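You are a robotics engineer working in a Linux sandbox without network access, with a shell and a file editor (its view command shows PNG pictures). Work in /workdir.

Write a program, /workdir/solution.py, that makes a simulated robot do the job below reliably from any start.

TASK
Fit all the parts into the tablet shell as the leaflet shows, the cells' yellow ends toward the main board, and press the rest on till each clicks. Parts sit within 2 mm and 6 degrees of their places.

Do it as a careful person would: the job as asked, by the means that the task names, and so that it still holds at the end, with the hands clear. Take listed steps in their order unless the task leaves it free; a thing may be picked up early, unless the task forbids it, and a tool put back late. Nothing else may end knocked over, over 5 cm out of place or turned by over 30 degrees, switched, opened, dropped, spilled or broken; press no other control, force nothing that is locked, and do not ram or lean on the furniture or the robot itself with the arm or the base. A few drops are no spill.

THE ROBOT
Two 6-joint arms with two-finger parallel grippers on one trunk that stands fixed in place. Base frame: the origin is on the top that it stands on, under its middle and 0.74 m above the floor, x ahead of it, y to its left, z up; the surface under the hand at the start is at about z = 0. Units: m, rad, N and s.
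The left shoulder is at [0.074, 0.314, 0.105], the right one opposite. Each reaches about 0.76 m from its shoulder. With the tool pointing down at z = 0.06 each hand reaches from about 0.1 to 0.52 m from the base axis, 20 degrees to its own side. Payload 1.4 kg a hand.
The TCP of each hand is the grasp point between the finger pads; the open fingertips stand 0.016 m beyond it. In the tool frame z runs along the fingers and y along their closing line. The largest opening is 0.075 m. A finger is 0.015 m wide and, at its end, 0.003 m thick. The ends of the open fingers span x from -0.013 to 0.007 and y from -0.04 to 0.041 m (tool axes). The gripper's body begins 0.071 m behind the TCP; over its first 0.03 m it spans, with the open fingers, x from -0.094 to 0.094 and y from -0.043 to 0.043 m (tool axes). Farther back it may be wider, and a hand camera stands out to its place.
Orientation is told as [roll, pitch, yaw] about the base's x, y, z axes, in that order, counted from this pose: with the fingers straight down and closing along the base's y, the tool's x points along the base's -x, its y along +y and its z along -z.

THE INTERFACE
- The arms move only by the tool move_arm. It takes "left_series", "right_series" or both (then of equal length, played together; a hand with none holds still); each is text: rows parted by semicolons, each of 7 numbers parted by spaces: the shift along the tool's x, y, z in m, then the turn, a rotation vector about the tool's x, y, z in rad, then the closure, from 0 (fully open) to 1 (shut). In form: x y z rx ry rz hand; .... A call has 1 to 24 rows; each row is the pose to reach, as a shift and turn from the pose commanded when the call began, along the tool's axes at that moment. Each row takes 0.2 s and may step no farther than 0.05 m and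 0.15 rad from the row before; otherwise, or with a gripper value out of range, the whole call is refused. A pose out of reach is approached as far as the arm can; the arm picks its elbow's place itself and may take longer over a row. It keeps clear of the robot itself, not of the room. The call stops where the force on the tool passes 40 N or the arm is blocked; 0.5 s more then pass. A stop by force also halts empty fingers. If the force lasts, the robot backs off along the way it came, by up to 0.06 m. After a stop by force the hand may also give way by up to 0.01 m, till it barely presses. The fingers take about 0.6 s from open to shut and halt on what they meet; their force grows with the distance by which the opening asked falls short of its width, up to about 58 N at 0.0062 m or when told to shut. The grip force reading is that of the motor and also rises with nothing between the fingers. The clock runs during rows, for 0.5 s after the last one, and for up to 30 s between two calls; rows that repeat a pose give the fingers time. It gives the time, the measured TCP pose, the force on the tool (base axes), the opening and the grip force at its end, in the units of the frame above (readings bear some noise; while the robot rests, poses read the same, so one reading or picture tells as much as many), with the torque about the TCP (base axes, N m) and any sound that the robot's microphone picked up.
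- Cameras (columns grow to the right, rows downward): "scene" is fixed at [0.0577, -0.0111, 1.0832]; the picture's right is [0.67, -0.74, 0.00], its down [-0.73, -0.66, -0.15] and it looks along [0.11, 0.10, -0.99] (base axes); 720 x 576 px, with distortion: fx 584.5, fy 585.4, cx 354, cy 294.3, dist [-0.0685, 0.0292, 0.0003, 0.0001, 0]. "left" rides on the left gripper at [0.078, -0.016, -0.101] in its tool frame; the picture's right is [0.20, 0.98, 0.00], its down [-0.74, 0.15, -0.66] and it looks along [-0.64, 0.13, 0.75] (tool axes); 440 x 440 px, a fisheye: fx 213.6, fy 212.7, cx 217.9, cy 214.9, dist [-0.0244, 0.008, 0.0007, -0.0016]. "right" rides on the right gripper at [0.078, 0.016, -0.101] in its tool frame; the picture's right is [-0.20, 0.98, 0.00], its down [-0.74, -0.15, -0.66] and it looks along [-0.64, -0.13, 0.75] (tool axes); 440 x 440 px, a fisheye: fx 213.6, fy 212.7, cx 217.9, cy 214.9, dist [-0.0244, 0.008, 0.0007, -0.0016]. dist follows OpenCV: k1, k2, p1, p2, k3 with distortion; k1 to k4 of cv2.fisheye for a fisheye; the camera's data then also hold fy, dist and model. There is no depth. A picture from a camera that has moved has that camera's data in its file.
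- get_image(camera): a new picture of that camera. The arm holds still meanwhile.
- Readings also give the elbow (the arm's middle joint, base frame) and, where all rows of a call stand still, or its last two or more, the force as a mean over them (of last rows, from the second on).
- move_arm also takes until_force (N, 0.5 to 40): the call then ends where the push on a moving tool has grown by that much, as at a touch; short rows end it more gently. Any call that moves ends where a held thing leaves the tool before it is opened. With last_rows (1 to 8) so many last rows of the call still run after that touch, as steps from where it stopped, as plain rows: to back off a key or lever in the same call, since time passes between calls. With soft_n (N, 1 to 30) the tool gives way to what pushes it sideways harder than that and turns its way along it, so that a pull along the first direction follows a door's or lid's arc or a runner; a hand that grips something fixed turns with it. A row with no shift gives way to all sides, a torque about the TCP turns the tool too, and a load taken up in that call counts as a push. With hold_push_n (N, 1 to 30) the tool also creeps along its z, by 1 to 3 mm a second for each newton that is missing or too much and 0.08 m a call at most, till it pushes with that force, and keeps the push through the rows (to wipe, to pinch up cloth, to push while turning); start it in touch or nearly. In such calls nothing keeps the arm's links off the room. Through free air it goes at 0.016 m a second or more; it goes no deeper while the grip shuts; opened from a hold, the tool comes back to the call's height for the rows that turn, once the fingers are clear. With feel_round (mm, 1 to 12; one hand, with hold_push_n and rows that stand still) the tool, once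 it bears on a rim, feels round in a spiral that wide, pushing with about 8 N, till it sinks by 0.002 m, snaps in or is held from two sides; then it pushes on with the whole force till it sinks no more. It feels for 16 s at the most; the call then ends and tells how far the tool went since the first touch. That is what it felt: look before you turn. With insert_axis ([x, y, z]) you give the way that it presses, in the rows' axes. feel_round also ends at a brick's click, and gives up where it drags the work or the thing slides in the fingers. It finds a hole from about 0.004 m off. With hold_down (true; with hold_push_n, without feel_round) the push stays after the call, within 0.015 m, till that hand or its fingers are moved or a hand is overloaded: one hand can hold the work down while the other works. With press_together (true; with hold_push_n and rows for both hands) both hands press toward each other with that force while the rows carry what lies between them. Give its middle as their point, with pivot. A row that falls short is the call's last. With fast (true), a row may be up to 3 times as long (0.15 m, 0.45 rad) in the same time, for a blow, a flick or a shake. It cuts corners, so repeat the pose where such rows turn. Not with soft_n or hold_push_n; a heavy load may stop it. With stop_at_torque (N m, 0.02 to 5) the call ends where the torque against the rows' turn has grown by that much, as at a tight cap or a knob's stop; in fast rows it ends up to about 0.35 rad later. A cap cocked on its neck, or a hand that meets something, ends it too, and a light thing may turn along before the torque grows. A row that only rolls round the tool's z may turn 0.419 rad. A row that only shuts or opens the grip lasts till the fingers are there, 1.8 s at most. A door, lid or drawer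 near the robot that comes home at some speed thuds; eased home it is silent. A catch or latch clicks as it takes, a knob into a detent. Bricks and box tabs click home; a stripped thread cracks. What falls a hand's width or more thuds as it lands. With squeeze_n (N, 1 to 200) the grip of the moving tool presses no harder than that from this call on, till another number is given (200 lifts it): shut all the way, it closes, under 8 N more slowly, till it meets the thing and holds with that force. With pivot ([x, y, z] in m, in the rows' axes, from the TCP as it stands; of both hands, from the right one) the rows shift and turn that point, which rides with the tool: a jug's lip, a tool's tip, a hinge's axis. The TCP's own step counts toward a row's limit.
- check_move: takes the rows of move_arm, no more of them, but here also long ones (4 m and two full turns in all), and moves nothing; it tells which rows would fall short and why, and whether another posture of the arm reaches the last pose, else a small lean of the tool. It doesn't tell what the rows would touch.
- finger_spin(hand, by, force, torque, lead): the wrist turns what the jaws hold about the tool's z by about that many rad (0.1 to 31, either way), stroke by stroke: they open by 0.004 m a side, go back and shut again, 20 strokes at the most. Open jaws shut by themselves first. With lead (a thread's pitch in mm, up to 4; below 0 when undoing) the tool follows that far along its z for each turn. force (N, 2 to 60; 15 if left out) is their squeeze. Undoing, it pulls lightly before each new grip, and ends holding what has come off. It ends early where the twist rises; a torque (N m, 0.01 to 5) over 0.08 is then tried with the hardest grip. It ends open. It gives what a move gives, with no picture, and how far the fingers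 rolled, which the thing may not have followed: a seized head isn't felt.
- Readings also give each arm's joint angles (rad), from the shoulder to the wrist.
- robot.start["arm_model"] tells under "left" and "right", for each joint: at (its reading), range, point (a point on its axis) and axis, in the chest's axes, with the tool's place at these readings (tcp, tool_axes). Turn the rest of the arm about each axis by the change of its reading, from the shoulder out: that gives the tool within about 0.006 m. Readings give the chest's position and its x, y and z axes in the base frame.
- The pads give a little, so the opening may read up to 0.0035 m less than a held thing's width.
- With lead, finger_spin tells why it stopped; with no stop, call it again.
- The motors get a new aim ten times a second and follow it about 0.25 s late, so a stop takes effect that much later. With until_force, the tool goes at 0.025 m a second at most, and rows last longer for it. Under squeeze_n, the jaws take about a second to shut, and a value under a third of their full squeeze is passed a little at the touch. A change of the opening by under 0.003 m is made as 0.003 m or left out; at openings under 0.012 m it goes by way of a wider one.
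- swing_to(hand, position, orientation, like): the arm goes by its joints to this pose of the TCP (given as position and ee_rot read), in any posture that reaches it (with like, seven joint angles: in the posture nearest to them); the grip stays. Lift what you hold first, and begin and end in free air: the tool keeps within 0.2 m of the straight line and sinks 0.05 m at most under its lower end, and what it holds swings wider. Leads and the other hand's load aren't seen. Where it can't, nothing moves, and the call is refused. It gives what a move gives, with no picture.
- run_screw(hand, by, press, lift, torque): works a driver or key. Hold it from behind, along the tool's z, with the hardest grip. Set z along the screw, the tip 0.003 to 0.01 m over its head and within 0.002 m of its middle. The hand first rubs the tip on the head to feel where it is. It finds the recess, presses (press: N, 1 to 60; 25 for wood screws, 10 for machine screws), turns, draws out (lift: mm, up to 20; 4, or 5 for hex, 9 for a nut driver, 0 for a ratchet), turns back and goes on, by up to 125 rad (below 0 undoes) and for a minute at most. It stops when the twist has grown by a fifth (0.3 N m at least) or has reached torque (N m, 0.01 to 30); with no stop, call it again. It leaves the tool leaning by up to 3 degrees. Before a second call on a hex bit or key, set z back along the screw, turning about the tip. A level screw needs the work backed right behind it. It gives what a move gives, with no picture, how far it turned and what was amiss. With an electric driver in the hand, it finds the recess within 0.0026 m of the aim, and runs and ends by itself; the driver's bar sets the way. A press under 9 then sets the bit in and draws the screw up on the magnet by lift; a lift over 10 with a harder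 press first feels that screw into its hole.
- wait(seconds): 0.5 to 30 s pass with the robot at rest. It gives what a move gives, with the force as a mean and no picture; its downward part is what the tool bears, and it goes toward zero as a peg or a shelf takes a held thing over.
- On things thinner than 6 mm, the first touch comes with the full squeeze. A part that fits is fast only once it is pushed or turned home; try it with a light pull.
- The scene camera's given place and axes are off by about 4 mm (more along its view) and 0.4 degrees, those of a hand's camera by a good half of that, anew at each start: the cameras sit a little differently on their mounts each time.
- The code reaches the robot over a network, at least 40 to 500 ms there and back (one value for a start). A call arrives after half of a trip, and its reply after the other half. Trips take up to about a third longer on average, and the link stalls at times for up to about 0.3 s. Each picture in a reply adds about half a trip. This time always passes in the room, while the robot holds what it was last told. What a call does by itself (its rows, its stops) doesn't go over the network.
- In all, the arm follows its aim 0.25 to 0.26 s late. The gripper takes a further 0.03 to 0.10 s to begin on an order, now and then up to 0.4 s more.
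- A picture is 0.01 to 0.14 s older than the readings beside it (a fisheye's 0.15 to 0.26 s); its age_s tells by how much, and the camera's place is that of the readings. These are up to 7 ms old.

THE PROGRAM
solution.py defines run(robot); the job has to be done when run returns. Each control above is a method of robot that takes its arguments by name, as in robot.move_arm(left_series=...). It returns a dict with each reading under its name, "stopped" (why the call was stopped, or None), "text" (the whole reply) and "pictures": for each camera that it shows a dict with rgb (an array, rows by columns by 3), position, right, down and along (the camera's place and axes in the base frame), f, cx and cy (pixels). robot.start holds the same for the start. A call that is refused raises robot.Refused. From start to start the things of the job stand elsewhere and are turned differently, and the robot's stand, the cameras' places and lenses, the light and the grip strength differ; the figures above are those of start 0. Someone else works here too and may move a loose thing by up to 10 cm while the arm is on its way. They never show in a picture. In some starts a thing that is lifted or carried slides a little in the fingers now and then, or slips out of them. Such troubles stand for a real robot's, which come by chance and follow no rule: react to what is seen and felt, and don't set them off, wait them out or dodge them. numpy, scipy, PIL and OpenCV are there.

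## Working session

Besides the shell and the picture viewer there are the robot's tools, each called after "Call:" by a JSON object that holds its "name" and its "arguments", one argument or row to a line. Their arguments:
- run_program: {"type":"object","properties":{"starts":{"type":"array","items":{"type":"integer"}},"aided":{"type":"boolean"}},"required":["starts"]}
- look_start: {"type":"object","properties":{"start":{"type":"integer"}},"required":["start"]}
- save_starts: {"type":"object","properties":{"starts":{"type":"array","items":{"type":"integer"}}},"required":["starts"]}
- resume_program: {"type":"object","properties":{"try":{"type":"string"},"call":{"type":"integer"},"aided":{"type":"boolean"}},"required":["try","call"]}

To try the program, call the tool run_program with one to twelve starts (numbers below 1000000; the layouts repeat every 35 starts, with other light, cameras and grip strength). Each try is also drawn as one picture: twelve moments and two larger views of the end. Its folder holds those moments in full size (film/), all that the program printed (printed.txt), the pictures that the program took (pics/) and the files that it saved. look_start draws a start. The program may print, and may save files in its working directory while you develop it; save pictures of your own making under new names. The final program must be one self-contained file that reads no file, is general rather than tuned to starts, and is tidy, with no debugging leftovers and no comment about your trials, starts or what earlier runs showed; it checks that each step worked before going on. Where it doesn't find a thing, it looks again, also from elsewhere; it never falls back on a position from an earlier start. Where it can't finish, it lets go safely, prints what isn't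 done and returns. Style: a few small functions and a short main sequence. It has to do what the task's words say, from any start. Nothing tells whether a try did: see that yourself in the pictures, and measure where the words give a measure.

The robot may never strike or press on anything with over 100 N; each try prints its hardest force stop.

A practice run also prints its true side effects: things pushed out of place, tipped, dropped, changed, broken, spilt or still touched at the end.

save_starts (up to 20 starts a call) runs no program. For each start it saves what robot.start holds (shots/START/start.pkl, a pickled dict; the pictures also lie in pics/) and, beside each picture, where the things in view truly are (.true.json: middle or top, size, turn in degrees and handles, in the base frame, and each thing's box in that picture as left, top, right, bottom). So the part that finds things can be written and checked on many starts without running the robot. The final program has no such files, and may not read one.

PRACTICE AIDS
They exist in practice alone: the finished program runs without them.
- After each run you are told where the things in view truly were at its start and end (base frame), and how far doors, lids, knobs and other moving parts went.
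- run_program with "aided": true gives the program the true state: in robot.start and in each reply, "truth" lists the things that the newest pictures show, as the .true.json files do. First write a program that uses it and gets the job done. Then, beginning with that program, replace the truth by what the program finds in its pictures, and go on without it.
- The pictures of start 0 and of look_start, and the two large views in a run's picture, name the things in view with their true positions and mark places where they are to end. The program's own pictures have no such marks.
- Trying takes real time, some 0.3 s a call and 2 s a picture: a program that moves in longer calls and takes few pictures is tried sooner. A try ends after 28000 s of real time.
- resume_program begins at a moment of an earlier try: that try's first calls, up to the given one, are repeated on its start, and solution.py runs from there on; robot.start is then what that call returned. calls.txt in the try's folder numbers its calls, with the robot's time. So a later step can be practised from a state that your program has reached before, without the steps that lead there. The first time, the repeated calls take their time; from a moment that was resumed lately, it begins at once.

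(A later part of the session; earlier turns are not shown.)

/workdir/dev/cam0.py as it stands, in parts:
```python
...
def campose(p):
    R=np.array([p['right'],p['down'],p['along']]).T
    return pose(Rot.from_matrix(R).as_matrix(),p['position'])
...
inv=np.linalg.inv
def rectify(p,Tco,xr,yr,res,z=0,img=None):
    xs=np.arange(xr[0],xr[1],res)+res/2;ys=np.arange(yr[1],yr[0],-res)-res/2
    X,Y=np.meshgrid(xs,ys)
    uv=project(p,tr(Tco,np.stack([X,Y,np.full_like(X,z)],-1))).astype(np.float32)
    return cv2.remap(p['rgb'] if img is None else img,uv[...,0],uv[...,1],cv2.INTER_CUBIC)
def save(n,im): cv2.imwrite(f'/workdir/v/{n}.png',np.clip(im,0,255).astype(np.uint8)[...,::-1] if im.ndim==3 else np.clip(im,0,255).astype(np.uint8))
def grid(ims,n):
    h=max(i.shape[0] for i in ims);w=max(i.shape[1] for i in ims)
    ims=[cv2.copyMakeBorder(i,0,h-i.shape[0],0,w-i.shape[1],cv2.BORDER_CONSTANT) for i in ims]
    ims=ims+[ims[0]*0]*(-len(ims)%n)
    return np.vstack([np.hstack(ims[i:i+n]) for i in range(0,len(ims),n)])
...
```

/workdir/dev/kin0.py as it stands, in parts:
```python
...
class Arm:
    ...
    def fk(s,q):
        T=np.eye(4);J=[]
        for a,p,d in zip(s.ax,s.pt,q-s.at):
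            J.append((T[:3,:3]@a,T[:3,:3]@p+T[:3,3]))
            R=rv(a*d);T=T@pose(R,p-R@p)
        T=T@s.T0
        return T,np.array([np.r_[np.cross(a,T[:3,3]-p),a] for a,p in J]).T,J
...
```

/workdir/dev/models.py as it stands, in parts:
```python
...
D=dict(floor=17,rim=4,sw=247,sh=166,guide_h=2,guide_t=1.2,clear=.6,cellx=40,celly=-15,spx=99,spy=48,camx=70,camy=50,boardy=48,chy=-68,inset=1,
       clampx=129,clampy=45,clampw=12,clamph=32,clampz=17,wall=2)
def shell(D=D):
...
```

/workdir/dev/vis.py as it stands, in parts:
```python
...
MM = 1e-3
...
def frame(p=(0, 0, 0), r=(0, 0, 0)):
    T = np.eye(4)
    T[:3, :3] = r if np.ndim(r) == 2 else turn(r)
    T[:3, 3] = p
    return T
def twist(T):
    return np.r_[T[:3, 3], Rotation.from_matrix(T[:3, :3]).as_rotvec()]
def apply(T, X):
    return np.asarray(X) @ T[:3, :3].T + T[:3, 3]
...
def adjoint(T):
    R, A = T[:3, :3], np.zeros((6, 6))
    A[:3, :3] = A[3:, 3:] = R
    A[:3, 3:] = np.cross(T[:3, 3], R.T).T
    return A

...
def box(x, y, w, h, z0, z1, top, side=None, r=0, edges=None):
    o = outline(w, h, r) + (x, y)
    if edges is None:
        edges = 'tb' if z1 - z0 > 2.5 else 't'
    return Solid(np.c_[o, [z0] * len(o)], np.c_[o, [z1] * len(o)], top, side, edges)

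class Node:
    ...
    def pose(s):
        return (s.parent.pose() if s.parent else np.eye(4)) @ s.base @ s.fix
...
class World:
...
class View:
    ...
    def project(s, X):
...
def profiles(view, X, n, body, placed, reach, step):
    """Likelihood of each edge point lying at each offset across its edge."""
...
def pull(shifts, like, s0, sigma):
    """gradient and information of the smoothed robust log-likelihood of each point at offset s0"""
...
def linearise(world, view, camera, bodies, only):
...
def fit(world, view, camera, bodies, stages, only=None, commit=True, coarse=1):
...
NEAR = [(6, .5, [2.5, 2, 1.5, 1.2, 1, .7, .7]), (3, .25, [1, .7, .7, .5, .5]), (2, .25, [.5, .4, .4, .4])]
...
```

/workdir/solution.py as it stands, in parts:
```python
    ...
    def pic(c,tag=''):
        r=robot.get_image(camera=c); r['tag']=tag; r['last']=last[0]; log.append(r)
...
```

```bash
cd /workdir/dev; cat > calib.py <<'E'
"""dev: refine model dimensions over many views. make(D)-> dict body name -> solids"""
from models import *
import vis
def locate_samples(bodies,poses,m):
    out=[]
    for bi in np.unique(m['body']):
        E=np.concatenate([s.edges for s in bodies[bi].solids]); idx=np.flatnonzero(m['body']==bi)
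        X=apply(inv(poses[bi]),m['X'][idx]); t=E[:,1]-E[:,0]
        u=np.clip(((X[:,None]-E[:,0])*t).sum(-1)/(t*t).sum(1),0,1)
        e=norm(X[:,None]-E[:,0]-u[...,None]*t,axis=-1).argmin(1)
        out.append((bi,idx,e,u[np.arange(len(e)),e]))
    return out
def calibrate(D,free,make,cases,rounds=4,stages=NEAR[1:],verbose=True):
    """cases: list of (world,view,camera,bodies). bodies' solids are rebuilt by make(D)[body.kind]"""
    for it in range(rounds):
        base=make(D); H=np.zeros((len(free),)*2); G=np.zeros(len(free)); sup=[]
        edges=lambda M:{k:np.concatenate([s.edges for s in v]) for k,v in M.items()}
        E0=edges(base); dE=[]
        for p in free:
            E1=edges(make({**D,p:D[p]+.001})); dE.append({k:(E1[k]-E0[k])/.001 for k in E0})
        for w,v,cam,bodies in cases:
            for b in bodies:
                if b.name in base: b.solids=base[b.name]
            fit(w,v,cam,bodies,stages,commit=False,coarse=0)
            X,n,body,placed,A,rows=linearise(w,v,cam,bodies,None)
            sh,like,cost=profiles(v,X,n,body,placed,2.5,.25)
            g,ww=pull(sh,like,np.zeros(len(X)),.5); sup.append((ww*.25>.3).mean())
            back=inv(cam.pose());poses=[back@b.pose() for b in bodies]
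            Jp=np.zeros((len(X),len(free)))
            for bi,idx,e,u in locate_samples(bodies,poses,dict(X=X,body=body)):
                if bodies[bi].name not in base: continue
                for j in range(len(free)):
                    d=dE[j][bodies[bi].name][e]; d=(d[:,0]*(1-u[:,None])+d[:,1]*u[:,None])@poses[bi][:3,:3].T
                    Jp[idx,j]=(d*n[idx]).sum(1)*v.f/norm(X[idx],axis=1)
            J=rows(n); S=A@w.P@A.T; Hx=(J.T*ww)@J; C=S@inv(np.eye(len(S))+Hx@S); B=(Jp.T*ww)@J
            H+=(Jp.T*ww)@Jp-B@C@B.T; G+=Jp.T@g-B@C@(J.T@g)
        d=np.clip(np.linalg.solve(H+np.eye(len(free))*2,G),-1.5,1.5)
        for p,x in zip(free,d): D[p]=round(D[p]+x,3)
        if verbose: print('support',np.round(np.mean(sup),3),'step',np.abs(d).max().round(3))
    sd=np.sqrt(np.diag(inv(H+np.eye(len(free))*.01)))
    print({p:f'{D[p]:.2f}~{s:.2f}' for p,s in zip(free,sd)})
    return sup
def mosaic(items,xr,yr,res,z):
    """items: (view, cam_from_body)"""
    X,Y=np.meshgrid(np.arange(xr[0],xr[1],res)+res/2,np.arange(yr[1],yr[0],-res)-res/2)
    Pts=np.dstack([X,Y,X*0+z])*MM; acc=0;tot=1e-9
    for v,T in items:
        C=apply(T,Pts); d=norm(C,axis=-1); c=abs(C@T[:3,2])/d
        uv=v.project(C)
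        w=cv2.remap(v.free,uv,None,cv2.INTER_NEAREST)*(c**2/d)**6*((uv[...,1]<175)|(abs(uv[...,0]-218)<40)|(abs(uv[...,0]-218)>140))
        acc=acc+w[...,None]*cv2.remap(v.pic['rgb'],uv,None,cv2.INTER_CUBIC);tot=tot+w[...,None]
    return acc/tot
E
cat > t2.py <<'E'
import time,pickle
from cam0 import save,grid,campose
from calib import *
st,log=pickle.load(open('../runs/005_start1/log.pkl','rb'))
cases=[];prev={}
for i,r in enumerate(log):
    if r['tag']!='shell': continue
    h,p=list(r['pictures'].items())[0]
    best=None
    for k in range(4):
        w=World()
        cam=Node(w,'cam',None,campose(p)@frame(np.array([.01,-.008 if h=='right' else 0,-.005])*(k>0),np.array([-.05 if h=='right' else .05,.03,.05])*(k>0)),[.01]*3+[.04]*3)
        sh=Node(w,'shell',None,frame([.311,-.0085,0],[0,0,-np.pi/2]),[0]*6,shell())
        v=View(p)
        m=fit(w,v,cam,[sh],NEAR[:1]+NEAR,commit=False,coarse=1+k)
        s=(m['good']>.3).mean()
        if best is None or s>best[0]: best=(s,(w,v,cam,[sh]))
    print(i,round(best[0],2),end='; ')
    if best[0]>.7: cases.append(best[1]); best[1][2].i=i
free='rim sw sh guide_h guide_t clear celly spx spy camx camy boardy chy inset clampx clampy clampw clamph clampz wall'.split()
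print(calibrate(D,free,lambda D:{'shell':shell(D)},cases,6))
pickle.dump({c[2].i:inv(c[2].pose())@c[3][0].pose() for c in cases},open('shellcams.pkl','wb'))
save('a',mosaic([(c[1],inv(c[2].pose())@c[3][0].pose()) for c in cases],(-145,145),(-90,90),.17,D['floor']))
E
python3 t2.py
```

```text
16 0.88; 17 0.87; 18 0.87; 19 0.79; 20 0.73; 21 0.76; 22 0.82; 23 0.76; 24 0.87; 33 0.42; 34 0.86; 35 0.82; 36 0.69; 37 0.56; 38 0.74; 39 0.55; 40 0.38; 41 0.86; support 0.843 step 1.5
support 0.884 step 0.897
support 0.876 step 0.497
support 0.903 step 1.5
support 0.93 step 0.883
support 0.93 step 0.08
{'rim': '3.65~0.04', 'sw': '244.15~0.09', 'sh': '164.02~0.08', 'guide_h': '2.12~0.03', 'guide_t': '1.52~0.01', 'clear': '0.29~0.01', 'celly': '-13.94~0.02', 'spx': '98.93~0.03', 'spy': '47.94~0.02', 'camx': '69.95~0.03', 'camy': '49.94~0.03', 'boardy': '48.20~0.04', 'chy': '-66.88~0.04', 'inset': '1.05~0.01', 'clampx': '128.01~0.06', 'clampy': '44.99~0.05', 'clampw': '11.59~0.09', 'clamph': '29.55~0.09', 'clampz': '18.96~0.08', 'wall': '2.78~0.02'}
[np.float64(0.9422336328626444), np.float64(0.9556868537666174), np.float64(0.9804772234273319), np.float64(0.9541984732824428), np.float64(0.9334811529933481), np.float64(0.834850455136541), np.float64(0.9029754204398448), np.float64(0.8247126436781609), np.float64(0.9782608695652174), np.float64(0.9659090909090909), np.float64(0.9825708061002179), np.float64(0.8696132596685083), np.float64(0.9691275167785235)]
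```

View /workdir/v/a.png

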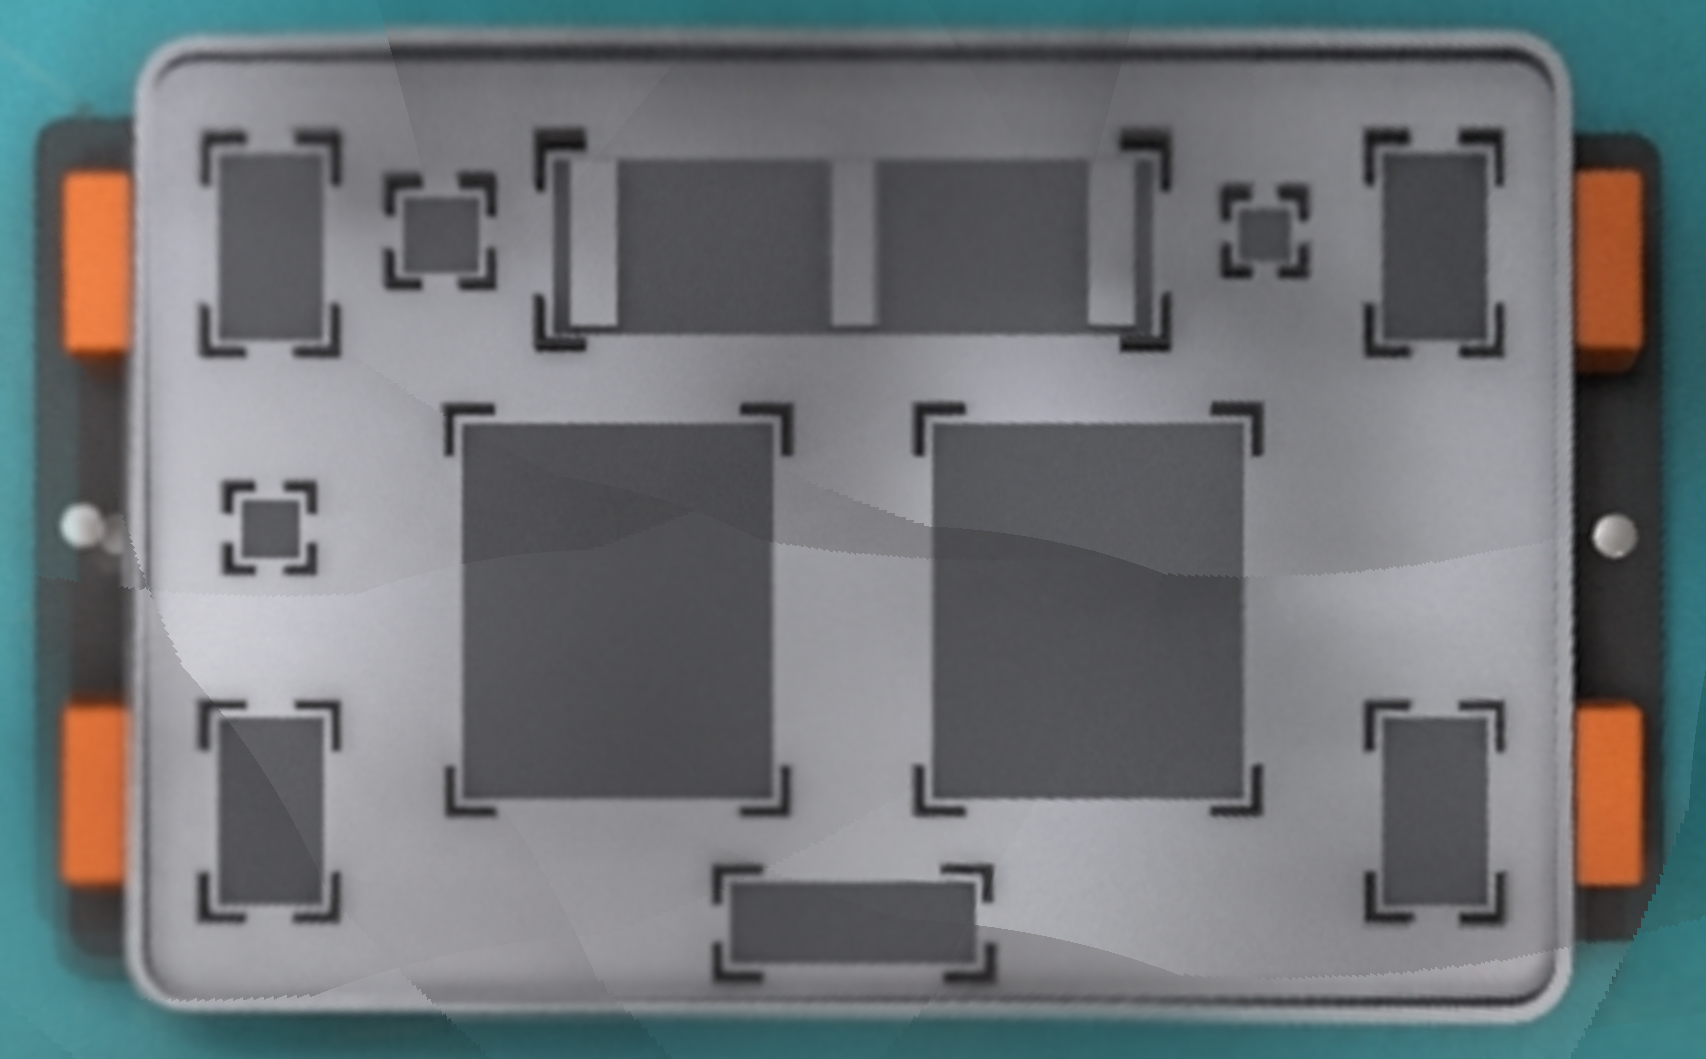

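```bash
cd /workdir/dev
python3 - <<'E'
import pickle,json
from cam0 import save,grid,campose,rectify
from calib import *
st,log=pickle.load(open('../runs/005_start1/log.pkl','rb'))
p=st['pictures']['scene']
ims=[rectify(p,inv(campose(p))@frame(c,[0,0,np.radians(a)]),(-.11,.11),(-.13,.13),0.0004,z=.006) for c,a in (([.335,.245,0],-90),([.341,-.268,0],-88))]
save('a',grid(ims,2))
import glob
for f in glob.glob('../runs/*/pics/*.json')+glob.glob('../shots/*/pics/*.true.json'):
    if 'parts board' in open(f).read(): print(f)
E
```

```text
(no output)
```

View /workdir/v/a.png

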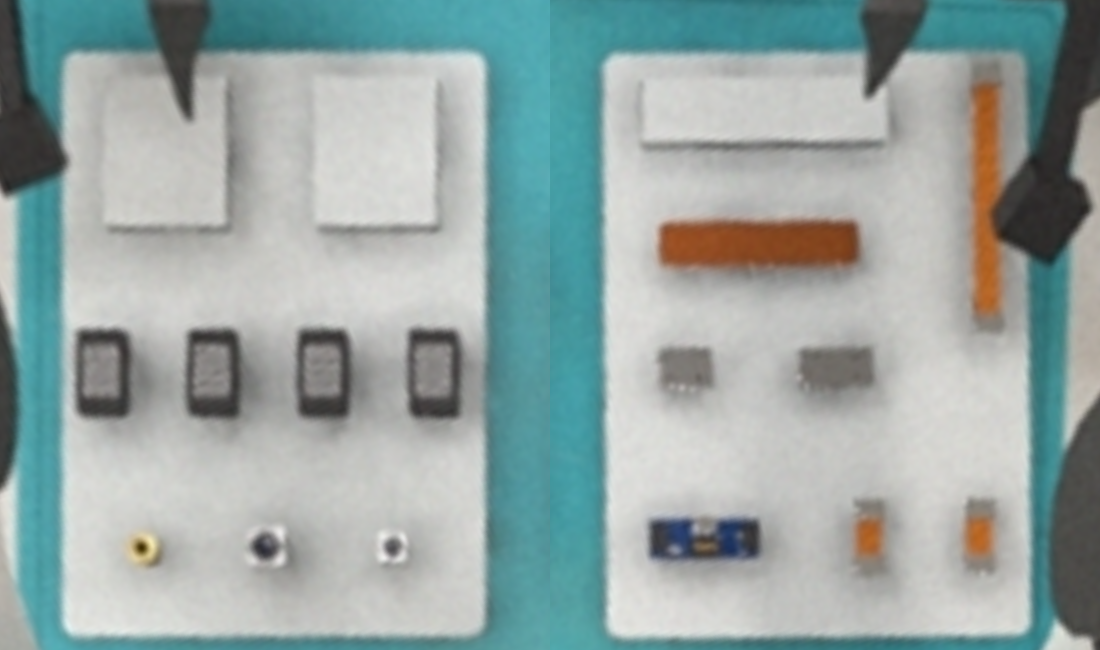

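```bash
cd /workdir/dev; cat > models.py <<'E'
from vis import *
ALU=(130,130,137,25); PATCH=(88,88,93,12); BLACK=(38,38,40,10); ORANGE=(215,105,40,20); WHITE=(180,183,183,15); STEEL=(150,148,145,60)
GOLD=(190,160,70,40); BLUE=(35,50,100,20); GREEN=(35,85,55,18); FILM=(190,110,40,20); COPPER=(170,85,40,35); YELLOW=(205,160,45,20); PAPER=(205,203,195,20); DARK=(55,54,54,12); MESH=(115,112,112,25)
D=dict(floor=17,rim=3.7,sw=244,sh=164,guide_h=2,guide_t=1.5,clear=.3,cellx=40,celly=-14,spx=99,spy=48,camx=70,camy=50,boardy=48,chy=-67,inset=1,
       clampx=128,clampy=45,clampw=12,clamph=30,clampz=2,wall=2.8,rib=2,bguide=4,plate=10,platew=276,plateh=140,
       tw=170,th=234,tz=6,ped=12,pinset=3,lcx=42,lcy=77,lsy=-12,lky=-82,tw2=170,th2=234,rbx=-21,rby=94,rhx=-22,rhy=40,rcy=-10,rcx=8,rchx=-45,rchy=-78,rsx=21,rlx=68,rly=57,
       sp_h=6,sp_mw=14,sp_mh=22,lc_h=4.5,lc_H=6.5,lc_d=10,sc_h=4,sc_H=6,sc_d=7,mo_h=4,mo_d=5,can_h=2,hs_h=1,
       rb_w=10,rb_h=2,rb_p=7,rb_f=1.5,rb_f0=1,ch_t=1.2,ch_bx=17,ch_bw=7,ch_bh=12,ch_bz=4,ch_uw=9,ch_uh=7,ch_uy=-4.5,ch_uz=4.5,ch_cy=4,ch_cw=12,ch_ch=5,ch_cz=2.5,
       ce_h=4.5,ce_y=9,ce_wy=-21,ce_wh=8,mb_t=1.2,mb_lx=-20,mb_sx=22,mb_fy=6,mb_fz=2.5,mb_fw=1.5,mb_cx=40,mb_cy=-11,mb_cw=12,mb_ch=5,mb_cz=2.5,mb_fi=0,mb_gw=9,mb_gh=2,mb_chip=2.4)
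def shell(D=D):
    g=type('G',(),D); z=g.floor
    S=[box(0,0,g.platew,g.plateh,0,g.plate,(55,53,53,12),edges='t'),box(0,0,g.sw,g.sh,z-2,z,ALU,r=10,edges='')]
    for s in (-1,1):
        S+=[box(s*(g.sw-g.wall)/2,0,g.wall,g.sh-20,z-2,z+g.rim,ALU,edges='t'),box(0,s*(g.sh-g.wall)/2,g.sw-20,g.wall,z-2,z+g.rim,ALU,edges='t')]
        S+=[box(s*g.clampx,t*g.clampy,g.clampw,g.clamph,g.plate,z+g.clampz,ORANGE,edges='t') for t in (-1,1)]
    seats=[(s*g.cellx,g.celly,55,66) for s in (-1,1)]+[(s*g.spx,t*g.spy,20,34) for s in (-1,1) for t in (-1,1)]
    seats+=[(-g.camx,g.camy,15,15),(g.camx,g.camy,11,11),(-g.spx,0,12,12),(0,g.chy,44,16),(0,g.boardy,104,32)]
    S+=[box(x,g.boardy,8,28,z,z+g.rib,ALU) for x in (-44,0,44)]
    for x,y,w,h in seats:
        S.append(box(x,y,w-2*g.inset,h-2*g.inset,z,z+.05,PATCH))
        a,b=w/2+g.clear,h/2+g.clear; t=g.guide_t; la,lb=min(7,w*.3),min(7,h*.3); top=z+(g.guide_h if w<100 else g.bguide)
        for sx in (-1,1):
            for sy in (-1,1):
                S+=[box(x+sx*(a+t-(la+t)/2),y+sy*(b+t/2),la+t,t,z,top,BLACK,BLACK,edges='t'),box(x+sx*(a+t/2),y+sy*(b-lb/2),t,lb,z,top,BLACK,BLACK,edges='t')]
    return S
SIZE=dict(speaker=(20,34),large=(15,15),small=(11,11),motor=(12,12),cell=(55,66),board=(104,32),charger=(44,16),longcan=(30,16),shortcan=(22,16),longrib=(12,108),shortrib=(12,30),spreader=(80,18))
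def stands(D=D):
    g=type('G',(),D)
    return dict(trayL=[('cell',s*g.lcx,g.lcy,0) for s in (-1,1)]+[('speaker',x,g.lsy,0) for x in (-66,-22,22,66)]+[('motor',-50,g.lky,0),('large',0,g.lky,0),('small',50,g.lky,0)],
      trayR=[('board',g.rbx,g.rby,0),('spreader',g.rhx,g.rhy,0),('longcan',g.rcx,g.rcy,0),('shortcan',g.rcx-60,g.rcy,0),('charger',g.rchx,g.rchy,180),('shortrib',g.rsx,g.rchy,0),('shortrib',g.rsx+44,g.rchy,0),('longrib',g.rlx,g.rly,0)])
def parts(D=D,at=(0,0,0),sg=1):
    g=type('G',(),D)
    def b(x,y,w,h,z0,z1,*a,**k): return box(sg*x+at[0],sg*y+at[1],w,h,z0+at[2],z1+at[2],*a,**k)
    def ribbon(L): return [b(0,0,g.rb_w,L-2*g.rb_p,g.rb_f0,g.rb_f,FILM)]+[b(0,s*(L-g.rb_p)/2,12,g.rb_p,0,g.rb_h,STEEL) for s in (-1,1)]
    def socket(x,y,w,h,z0,z1): return [b(x,y,w,h,z0,z1,BLACK),b(x,y,g.mb_gw,g.mb_gh,z1,z1+.05,GOLD)]
    def fence(x,w): return [b(x,g.mb_fy,w-2*g.mb_fi,16-2*g.mb_fi,g.mb_t,g.mb_fz,STEEL),b(x,g.mb_fy,w-2*g.mb_fi-2*g.mb_fw,16-2*g.mb_fi-2*g.mb_fw,g.mb_fz,g.mb_fz+.05,BLACK)]
    return dict(speaker=lambda:[b(0,0,20,34,0,g.sp_h,DARK,BLACK),b(0,0,g.sp_mw,g.sp_mh,g.sp_h,g.sp_h+.05,MESH)],
      large=lambda:[b(0,0,15,15,0,g.lc_h,STEEL),b(0,0,g.lc_d,g.lc_d,g.lc_h,g.lc_H,BLACK,BLACK,r=g.lc_d/2)],
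      small=lambda:[b(0,0,11,11,0,g.sc_h,STEEL),b(0,0,g.sc_d,g.sc_d,g.sc_h,g.sc_H,BLACK,BLACK,r=g.sc_d/2)],
      motor=lambda:[b(0,0,12,12,0,g.mo_h,GOLD,r=6),b(0,0,g.mo_d,g.mo_d,g.mo_h,g.mo_h+.3,BLACK,r=g.mo_d/2)],
      longcan=lambda:[b(0,0,30,16,0,g.can_h,STEEL)],shortcan=lambda:[b(0,0,22,16,0,g.can_h,STEEL)],spreader=lambda:[b(0,0,80,18,0,g.hs_h,COPPER)],
      longrib=lambda:ribbon(108),shortrib=lambda:ribbon(30),
      charger=lambda:[b(0,0,44,16,0,g.ch_t,BLUE),b(0,g.ch_uy,g.ch_uw,g.ch_uh,g.ch_t,g.ch_uz,STEEL)]+[b(s*g.ch_bx,0,g.ch_bw,g.ch_bh,g.ch_t,g.ch_bz,DARK) for s in (-1,1)]+socket(0,g.ch_cy,g.ch_cw,g.ch_ch,g.ch_t,g.ch_cz),
      cell=lambda:[b(0,0,55,66,0,g.ce_h,DARK),b(0,33-g.ce_y/2,55,g.ce_y,g.ce_h,g.ce_h+.05,YELLOW),b(0,g.ce_wy,55,g.ce_wh,g.ce_h,g.ce_h+.05,PAPER)],
      board=lambda:[b(0,0,104,32,0,g.mb_t,GREEN)]+fence(g.mb_lx,30)+fence(g.mb_sx,22)+sum([socket(s*g.mb_cx,g.mb_cy,g.mb_cw,g.mb_ch,g.mb_t,g.mb_cz) for s in (-1,0,1)],[]))
def tray(name,D=D,full=True):
    g=type('G',(),D); w,h=(g.tw,g.th) if name=='trayL' else (g.tw2,g.th2)
    S=[box(0,0,w,h,0,g.tz,WHITE,edges='t')]
    for k,x,y,a in stands(D)[name]:
        S.append(box(x,y,SIZE[k][0]-2*g.pinset,SIZE[k][1]-2*g.pinset,g.tz,g.ped,WHITE))
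        if full and k not in ('cell','board'): S+=parts(D,(x,y,g.ped),-1 if a else 1)[k]()
    return S
def make(D=D):
    M={k:f() for k,f in parts(D).items()}
    M.update(shell=shell(D),trayL=tray('trayL',D),trayR=tray('trayR',D))
    return M
E
cat > t3.py <<'E'
import time,pickle,sys
from cam0 import save,grid,campose
from calib import *
from kin0 import Arm
st,log=pickle.load(open('../runs/005_start1/log.pkl','rb'))
def arm_nodes(w,h,pic,last):
    a=Arm(st,h);q=np.array(last[h+'_joint angles'])[[0,1,3,4,5,6]]
    T,J,ax=a.fk(q); C=campose(pic); out=np.zeros((6,6))
    for k,(d,p) in enumerate(ax): out[:,k]=adjoint(inv(C))@np.r_[np.cross(p,d),d]
    return out
M=make();res={}
POS=dict(shell=([.311,-.0085,0],-90),trayL=([.332,.245,0],-90),trayR=([.339,-.266,0],-88),board=([.17,-.222,0],-104),cell=([.139,-.042,0],135))
for h in ('left','right'):
  off=np.zeros(6);C=np.diag([.02,.02,.02,.04,.04,.04])**2
  for i,r in enumerate(log):
    if r['tag'] not in('shell','trayL','trayR') or list(r['pictures'])!=[h]: continue
    p=r['pictures'][h]; v=View(p); best=None
    for k in range(5):
        w=World(); B=arm_nodes(w,h,p,r['last']); e=B@off
        cam=Node(w,'cam',None,campose(p)@frame(e[:3],e[3:]),[.003]*3+[.01]*3); w.P+=B@(C+np.eye(6)*.008**2)@B.T
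        bodies=[Node(w,n,None,frame(c,[0,0,np.radians(a)]),[.002,.002,.003*(n=='shell'),0,0,.01],M[n]) for n,(c,a) in POS.items()]
        m=fit(w,v,cam,bodies,NEAR[:1]+NEAR,commit=False,coarse=1+k)
        s=(m['good']>.3).mean()
        if best is None or s>best[0]: best=(s,cam,bodies,B,m)
        if s>.7: break
    s,cam,bodies,B,m=best
    print(i,round(s,2),k,end='; ')
    if s>.55:
        y=twist(inv(campose(p))@cam.pose()); R=np.diag([.003]*3+[.015]*3)**2
        K=C@B.T@inv(B@C@B.T+R); off=off+K@(y-B@off); C=C-K@B@C
        res[i]=(cam.pose(),{b.name:b.pose() for b in bodies})
  print(h,off.round(3))
pickle.dump(res,open('allcams.pkl','wb'))
E
python3 t3.py
cat > t4.py <<'E'
import time,pickle,sys
from cam0 import save,grid,campose
from calib import *
st,log=pickle.load(open('../runs/005_start1/log.pkl','rb'))
res=pickle.load(open('allcams.pkl','rb')); M=make(); cases=[]
for i,(C,B) in res.items():
    w=World(); cam=Node(w,'cam',None,C,[.003]*3+[.02]*3)
    cases.append((w,View(list(log[i]['pictures'].values())[0]),cam,[Node(w,n,None,T,[.002,.002,.003*(n=='shell'),0,0,.01],M[n]) for n,T in B.items()]))
def mos(name,xr,yr,res,z):
    it=[]
    for w,v,cam,bs in cases:
        b=[b for b in bs if b.name==name][0]; it.append((v,inv(cam.pose())@b.pose()))
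    return mosaic(it,xr,yr,res,z)
if __name__=='__main__':
    fixed='floor sw sh cellx celly spx spy camx camy boardy chy inset clampx clampy clampw clamph mb_chip rb_f0 ped'.split()
    calibrate(D,[k for k in D if k not in fixed],make,cases,7)
    print('shell z',np.round([c[3][0].pose()[2,3]*1e3 for c in cases],1))
    pickle.dump(D,open('D.pkl','wb'))
    pickle.dump({i:(c[2].pose(),{b.name:b.pose() for b in c[3]}) for i,c in zip(res,cases)},open('allcams.pkl','wb'))
    save('a',grid([mos('trayL',(-90,90),(-100,20),.2,16),mos('trayR',(-90,90),(-100,20),.2,14),mos('board',(-56,56),(-20,20),.125,2),mos('cell',(-35,35),(-38,38),.2,4.5)],2))
E
python3 t4.py
```

```text
6 0.84 0; 16 0.84 0; 17 0.9 0; 18 0.78 0; 19 0.92 0; 20 0.82 0; 21 0.69 4; 22 0.83 0; 23 0.79 0; 24 0.79 0; 25 0.45 4; 26 0.79 0; 27 0.83 0; 28 0.73 0; 29 0.5 4; 30 0.4 4; 31 0.55 4; 32 0.48 4; left [-0.018  0.054 -0.063  0.112  0.02  -0.024]
15 0.6 4; 33 0.58 4; 34 0.89 0; 35 0.87 0; 36 0.93 0; 37 0.41 4; 38 0.81 0; 39 0.68 4; 40 0.77 0; 41 0.88 0; 42 0.56 4; 43 0.51 4; 44 0.47 4; 45 0.36 4; 46 0.74 2; 47 0.54 4; 48 0.48 4; 49 0.36 4; 50 0.61 4; 51 0.62 4; 52 0.63 4; 53 0.65 4; 54 0.58 4; 55 0.73 0; right [ 0.036 -0.045  0.04  -0.048 -0.001  0.043]
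support 0.776 step 1.5
support 0.791 step 1.218
support 0.798 step 0.69
support 0.797 step 0.562
support 0.799 step 1.154
support 0.798 step 0.762
support 0.798 step 0.514
{'rim': '3.57~0.02', 'guide_h': '2.03~0.02', 'guide_t': '1.46~0.01', 'clear': '0.36~0.01', 'clampz': '1.94~0.04', 'wall': '2.55~0.02', 'rib': '1.30~0.04', 'bguide': '3.07~0.04', 'plate': '9.06~0.06', 'platew': '274.80~0.09', 'plateh': '138.98~0.25', 'tw': '170.38~0.09', 'th': '235.85~0.16', 'tz': '5.21~0.04', 'pinset': '2.95~0.03', 'lcx': '41.84~0.05', 'lcy': '74.94~0.08', 'lsy': '-15.11~0.08', 'lky': '-85.31~0.09', 'tw2': '170.43~0.18', 'th2': '238.18~0.27', 'rbx': '-22.05~0.22', 'rby': '92.62~0.14', 'rhx': '-25.00~0.17', 'rhy': '36.85~0.12', 'rcy': '-14.34~0.12', 'rcx': '5.32~0.10', 'rchx': '-46.98~0.09', 'rchy': '-81.68~0.13', 'rsx': '18.21~0.10', 'rlx': '66.60~0.13', 'rly': '54.83~0.24', 'sp_h': '5.80~0.05', 'sp_mw': '14.45~0.07', 'sp_mh': '20.58~0.08', 'lc_h': '6.21~0.16', 'lc_H': '8.13~0.16', 'lc_d': '11.19~0.12', 'sc_h': '5.11~0.14', 'sc_H': '6.09~0.15', 'sc_d': '8.01~0.12', 'mo_h': '4.63~0.15', 'mo_d': '5.04~8.46', 'can_h': '2.58~0.08', 'hs_h': '1.43~0.08', 'rb_w': '9.79~0.28', 'rb_h': '1.94~0.09', 'rb_p': '7.83~0.07', 'rb_f': '-0.74~0.17', 'ch_t': '-1.26~0.14', 'ch_bx': '16.96~0.07', 'ch_bw': '7.34~0.12', 'ch_bh': '11.52~0.14', 'ch_bz': '2.89~0.11', 'ch_uw': '11.70~0.24', 'ch_uh': '6.16~0.16', 'ch_uy': '-4.41~0.15', 'ch_uz': '4.21~0.20', 'ch_cy': '3.59~0.11', 'ch_cw': '9.80~0.34', 'ch_ch': '5.60~0.15', 'ch_cz': '3.00~0.17', 'ce_h': '4.57~0.16', 'ce_y': '9.12~0.09', 'ce_wy': '-20.49~0.07', 'ce_wh': '8.39~0.09', 'mb_t': '1.90~0.21', 'mb_lx': '-18.10~0.11', 'mb_sx': '21.97~0.06', 'mb_fy': '6.10~0.05', 'mb_fz': '2.48~0.23', 'mb_fw': '1.90~0.05', 'mb_cx': '40.19~0.09', 'mb_cy': '-11.57~0.05', 'mb_cw':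 '12.75~0.19', 'mb_ch': '5.18~0.09', 'mb_cz': '3.46~0.24', 'mb_fi': '0.10~0.03', 'mb_gw': '9.33~0.15', 'mb_gh': '1.91~0.07'}
shell z [ 0.8  0.7  0.6 11.6  1.7  1.6  1.2  1.   1.5  3.3  1.1  0.5  0.6  3.7 16.3 -2.2  4.4  4.5  0.1  0.2 -1.5  1.2  1.9  8.3  1.9  4.7  2.1  6.1  4.2  3.2  2.2]
```

View /workdir/v/a.png

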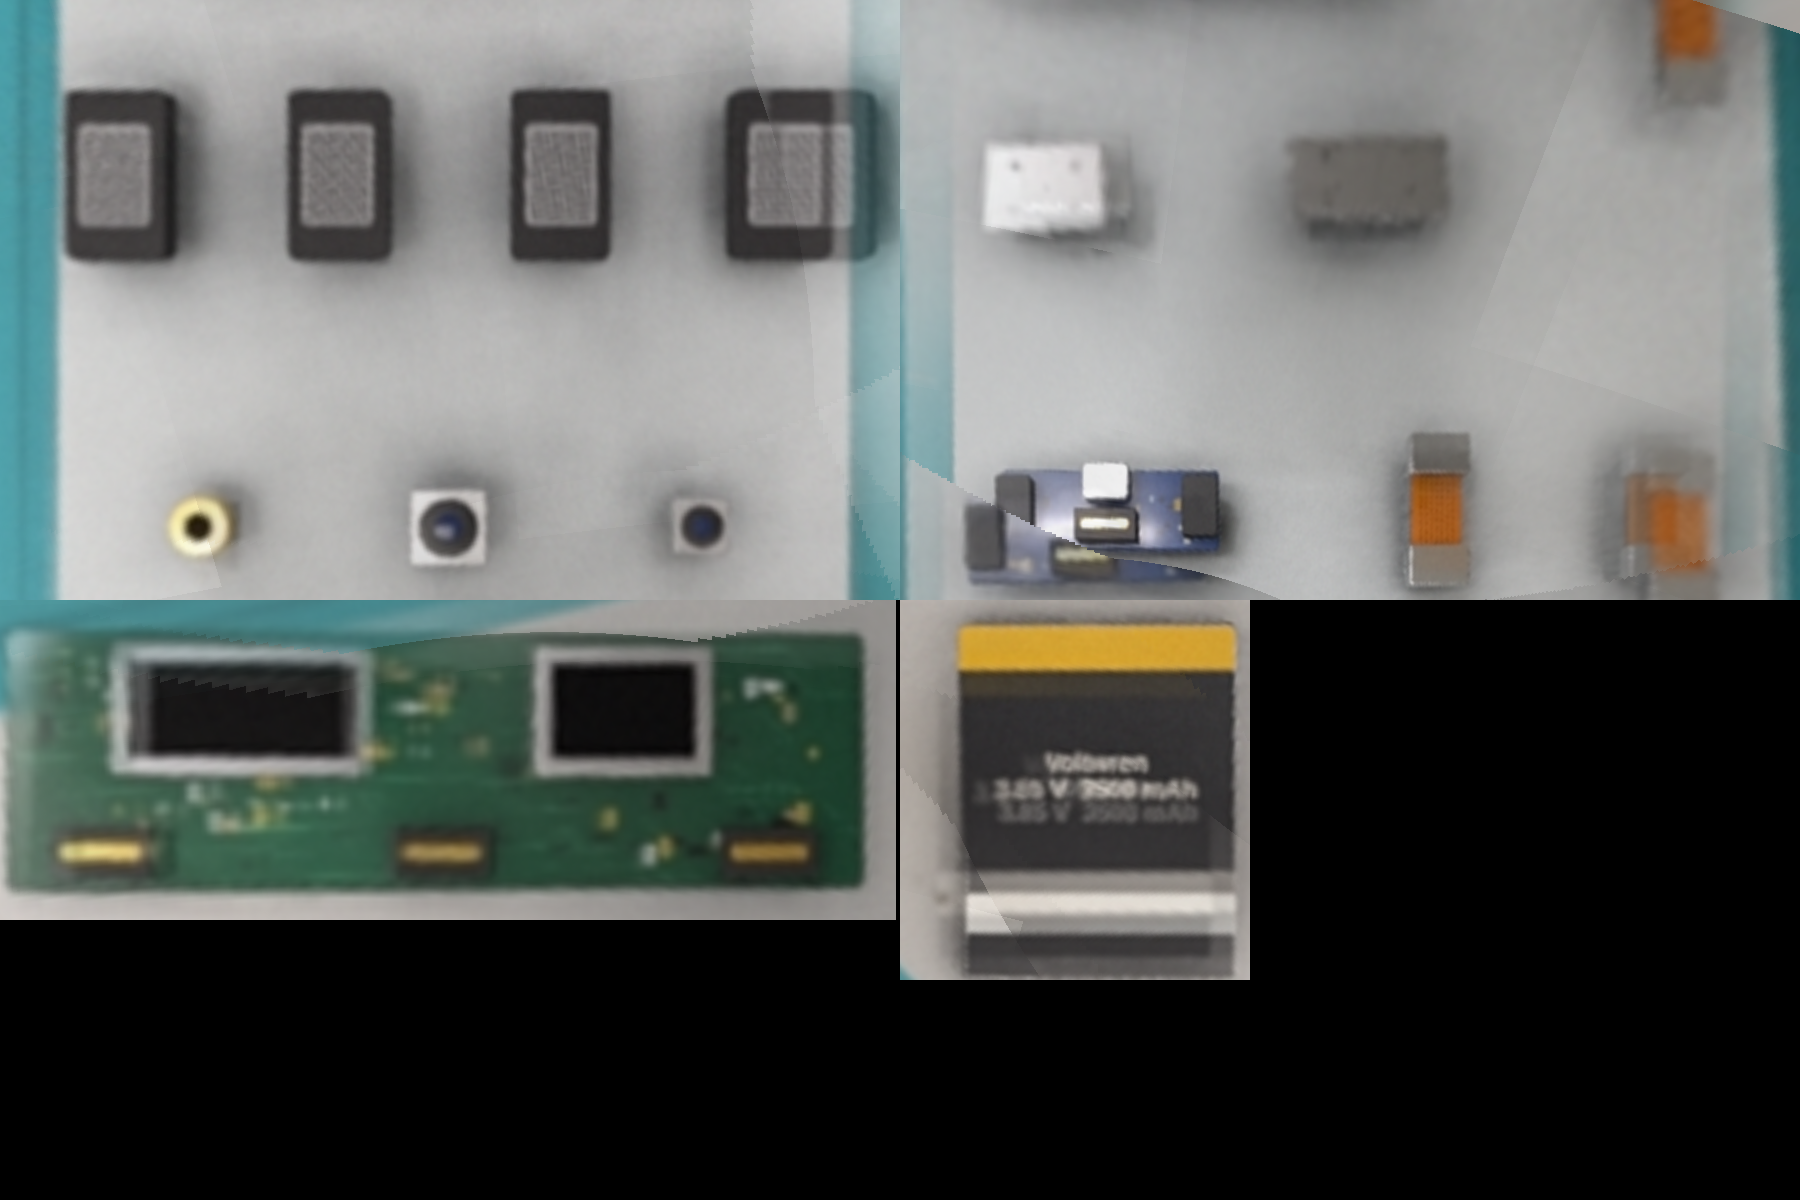

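```bash
cd /workdir
cat > solution.py <<'E'
import numpy as np, time, pickle, os, sys
def run(robot):
    log=[]; last=[None]
    def pic(c,tag=''):
        r=robot.get_image(camera=c); r['tag']=tag; r['last']=last[0]; log.append(r)
    def sw(h,p,o,tag='',cam=None):
        try:
            last[0]=robot.swing_to(hand=h,position=list(map(float,p)),orientation=list(map(float,o)))
        except robot.Refused as e:
            print('refused',p,o,e); return
        last[0]=robot.wait(seconds=0.5)
        pic(cam or h,tag)
    def mv(h,rows,tag,g=0,**k):
        last[0]=robot.move_arm(**{h+'_series':';'.join(' '.join('%.5f'%x for x in list(r)+[0]*(6-len(r))+[g]) for r in rows)},**k)
        pic(h,(tag,rows[-1]))
    sw('left',[0.3,0.25,0.12],[0,0,0],'trayL')
    sw('left',[0.33,0.04,0.075],[0,-.1,0],'shell')
    for ax in range(3):
        for s in [1]*6+[-1]*8:
            d=[0,0,0];d[ax]=s*.0007
            mv('left',[d],'step')
    for k in range(3):
        last[0]=robot.wait(seconds=1); pic('left',('wait',[0,0,0]))
    # returns to the same command from different sides
    for d in ([.01,0,0],[-.01,0,0],[0,.01,0],[0,-.01,0],[0,0,.01],[0,0,-.01],[0,0,-.02],[0,0,-.02]):
        mv('left',[d,d,[0,0,0]],('back',d))
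    # dither
    for d in ([.01,0,0],[-.01,0,0],[0,.01,0],[0,-.01,0]):
        mv('left',[d,d]+[[a*np.sign(d[0]+d[1])]*2+[0] for a in (-.003,.002,-.0015,.001,-.0005)]+[[0,0,0]],('dither',d))
    for g in (.2,.4,.6,.8,1,0):
        mv('left',[[0,0,0]]*2,'grip',g)
    sw('left',[0.3,0.1,0.13],[0,0,0],'shell')
    sw('right',[0.3,-0.02,0.17],[0,-1.2,1.57],'fing')
    sw('right',[0.3,0.02,0.2],[0,-1.2,1.57],'fing')
    sw('left',[0.3,0.1,0.13],[0,0,1.57],'fing','right')
    mv('left',[[0,0,0]]*2,'grip',1); pic('right','fing')
    pickle.dump((robot.start,log),open('log.pkl','wb'))
E
```

```text
(no output)
```

Call:
{"name": "run_program", "arguments": {
  "starts": [1]
}}

```text
start 1: the program ran to its end; ended at 116 s after 143 calls; force stops 0; side effects: none; picture: runs/006_start1/film.png
truly, at the start (base frame, m): battery cell middle [0.285, 0.42, 0.006], turned -137.0 degrees; battery cell middle [0.139, -0.042, 0.002], turned 135.0 degrees; main board middle [0.17, -0.222, 0.002], turned -104.0 degrees; short ribbon middle [0.262, -0.29, 0.013], turned -88.0 degrees; short ribbon middle [0.264, -0.334, 0.013], turned -88.0 degrees; speaker box middle [0.32, 0.311, 0.015], turned -90.0 degrees; speaker box middle [0.32, 0.267, 0.015], turned -90.0 degrees; speaker box middle [0.32, 0.223, 0.015], turned -90.0 degrees; speaker box middle [0.32, 0.179, 0.015], turned -90.0 degrees; large camera middle [0.25, 0.245, 0.015], turned -90.0 degrees; small camera middle [0.25, 0.195, 0.015], turned -90.0 degrees; vibration motor middle [0.25, 0.295, 0.014], turned -90.0 degrees; charging board middle [0.259, -0.224, 0.014], turned 92.0 degrees; long ribbon middle [0.399, -0.332, 0.013], turned -88.0 degrees; long shield can middle [0.329, -0.274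, 0.013], turned -88.0 degrees; short shield can middle [0.327, -0.214, 0.013], turned -88.0 degrees
truly, at the end (base frame, m): battery cell middle [0.285, 0.42, 0.006], turned -137.0 degrees; battery cell middle [0.139, -0.042, 0.002], turned 135.0 degrees; main board middle [0.17, -0.222, 0.002], turned -104.0 degrees; speaker box middle [0.32, 0.311, 0.015], turned -90.0 degrees; speaker box middle [0.32, 0.267, 0.015], turned -90.0 degrees; speaker box middle [0.32, 0.223, 0.015], turned -90.0 degrees; speaker box middle [0.32, 0.179, 0.015], turned -90.0 degrees; large camera middle [0.25, 0.245, 0.015], turned -90.0 degrees; small camera middle [0.25, 0.195, 0.015], turned -90.0 degrees; vibration motor middle [0.25, 0.295, 0.014], turned -90.0 degrees; charging board middle [0.259, -0.224, 0.014], turned 92.0 degrees; long ribbon middle [0.399, -0.332, 0.013], turned -88.0 degrees; short shield can middle [0.327, -0.214, 0.013], turned -88.0 degrees; copper heat spreader middle [0.378, -0.242, 0.013], turned -88.0 degrees; parts board middle [0.335, 0.245, 0.006], turned -90.0 degrees; parts board middle [0.341, -0.268, 0.006], turned -88.0 degrees
refused [0.3, 0.02, 0.2] [0, -1.2, 1.57] it found no way there; nothing moved
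refused [0.3, 0.1, 0.13] [0, 0, 1.57] it found no way there; nothing moved
```

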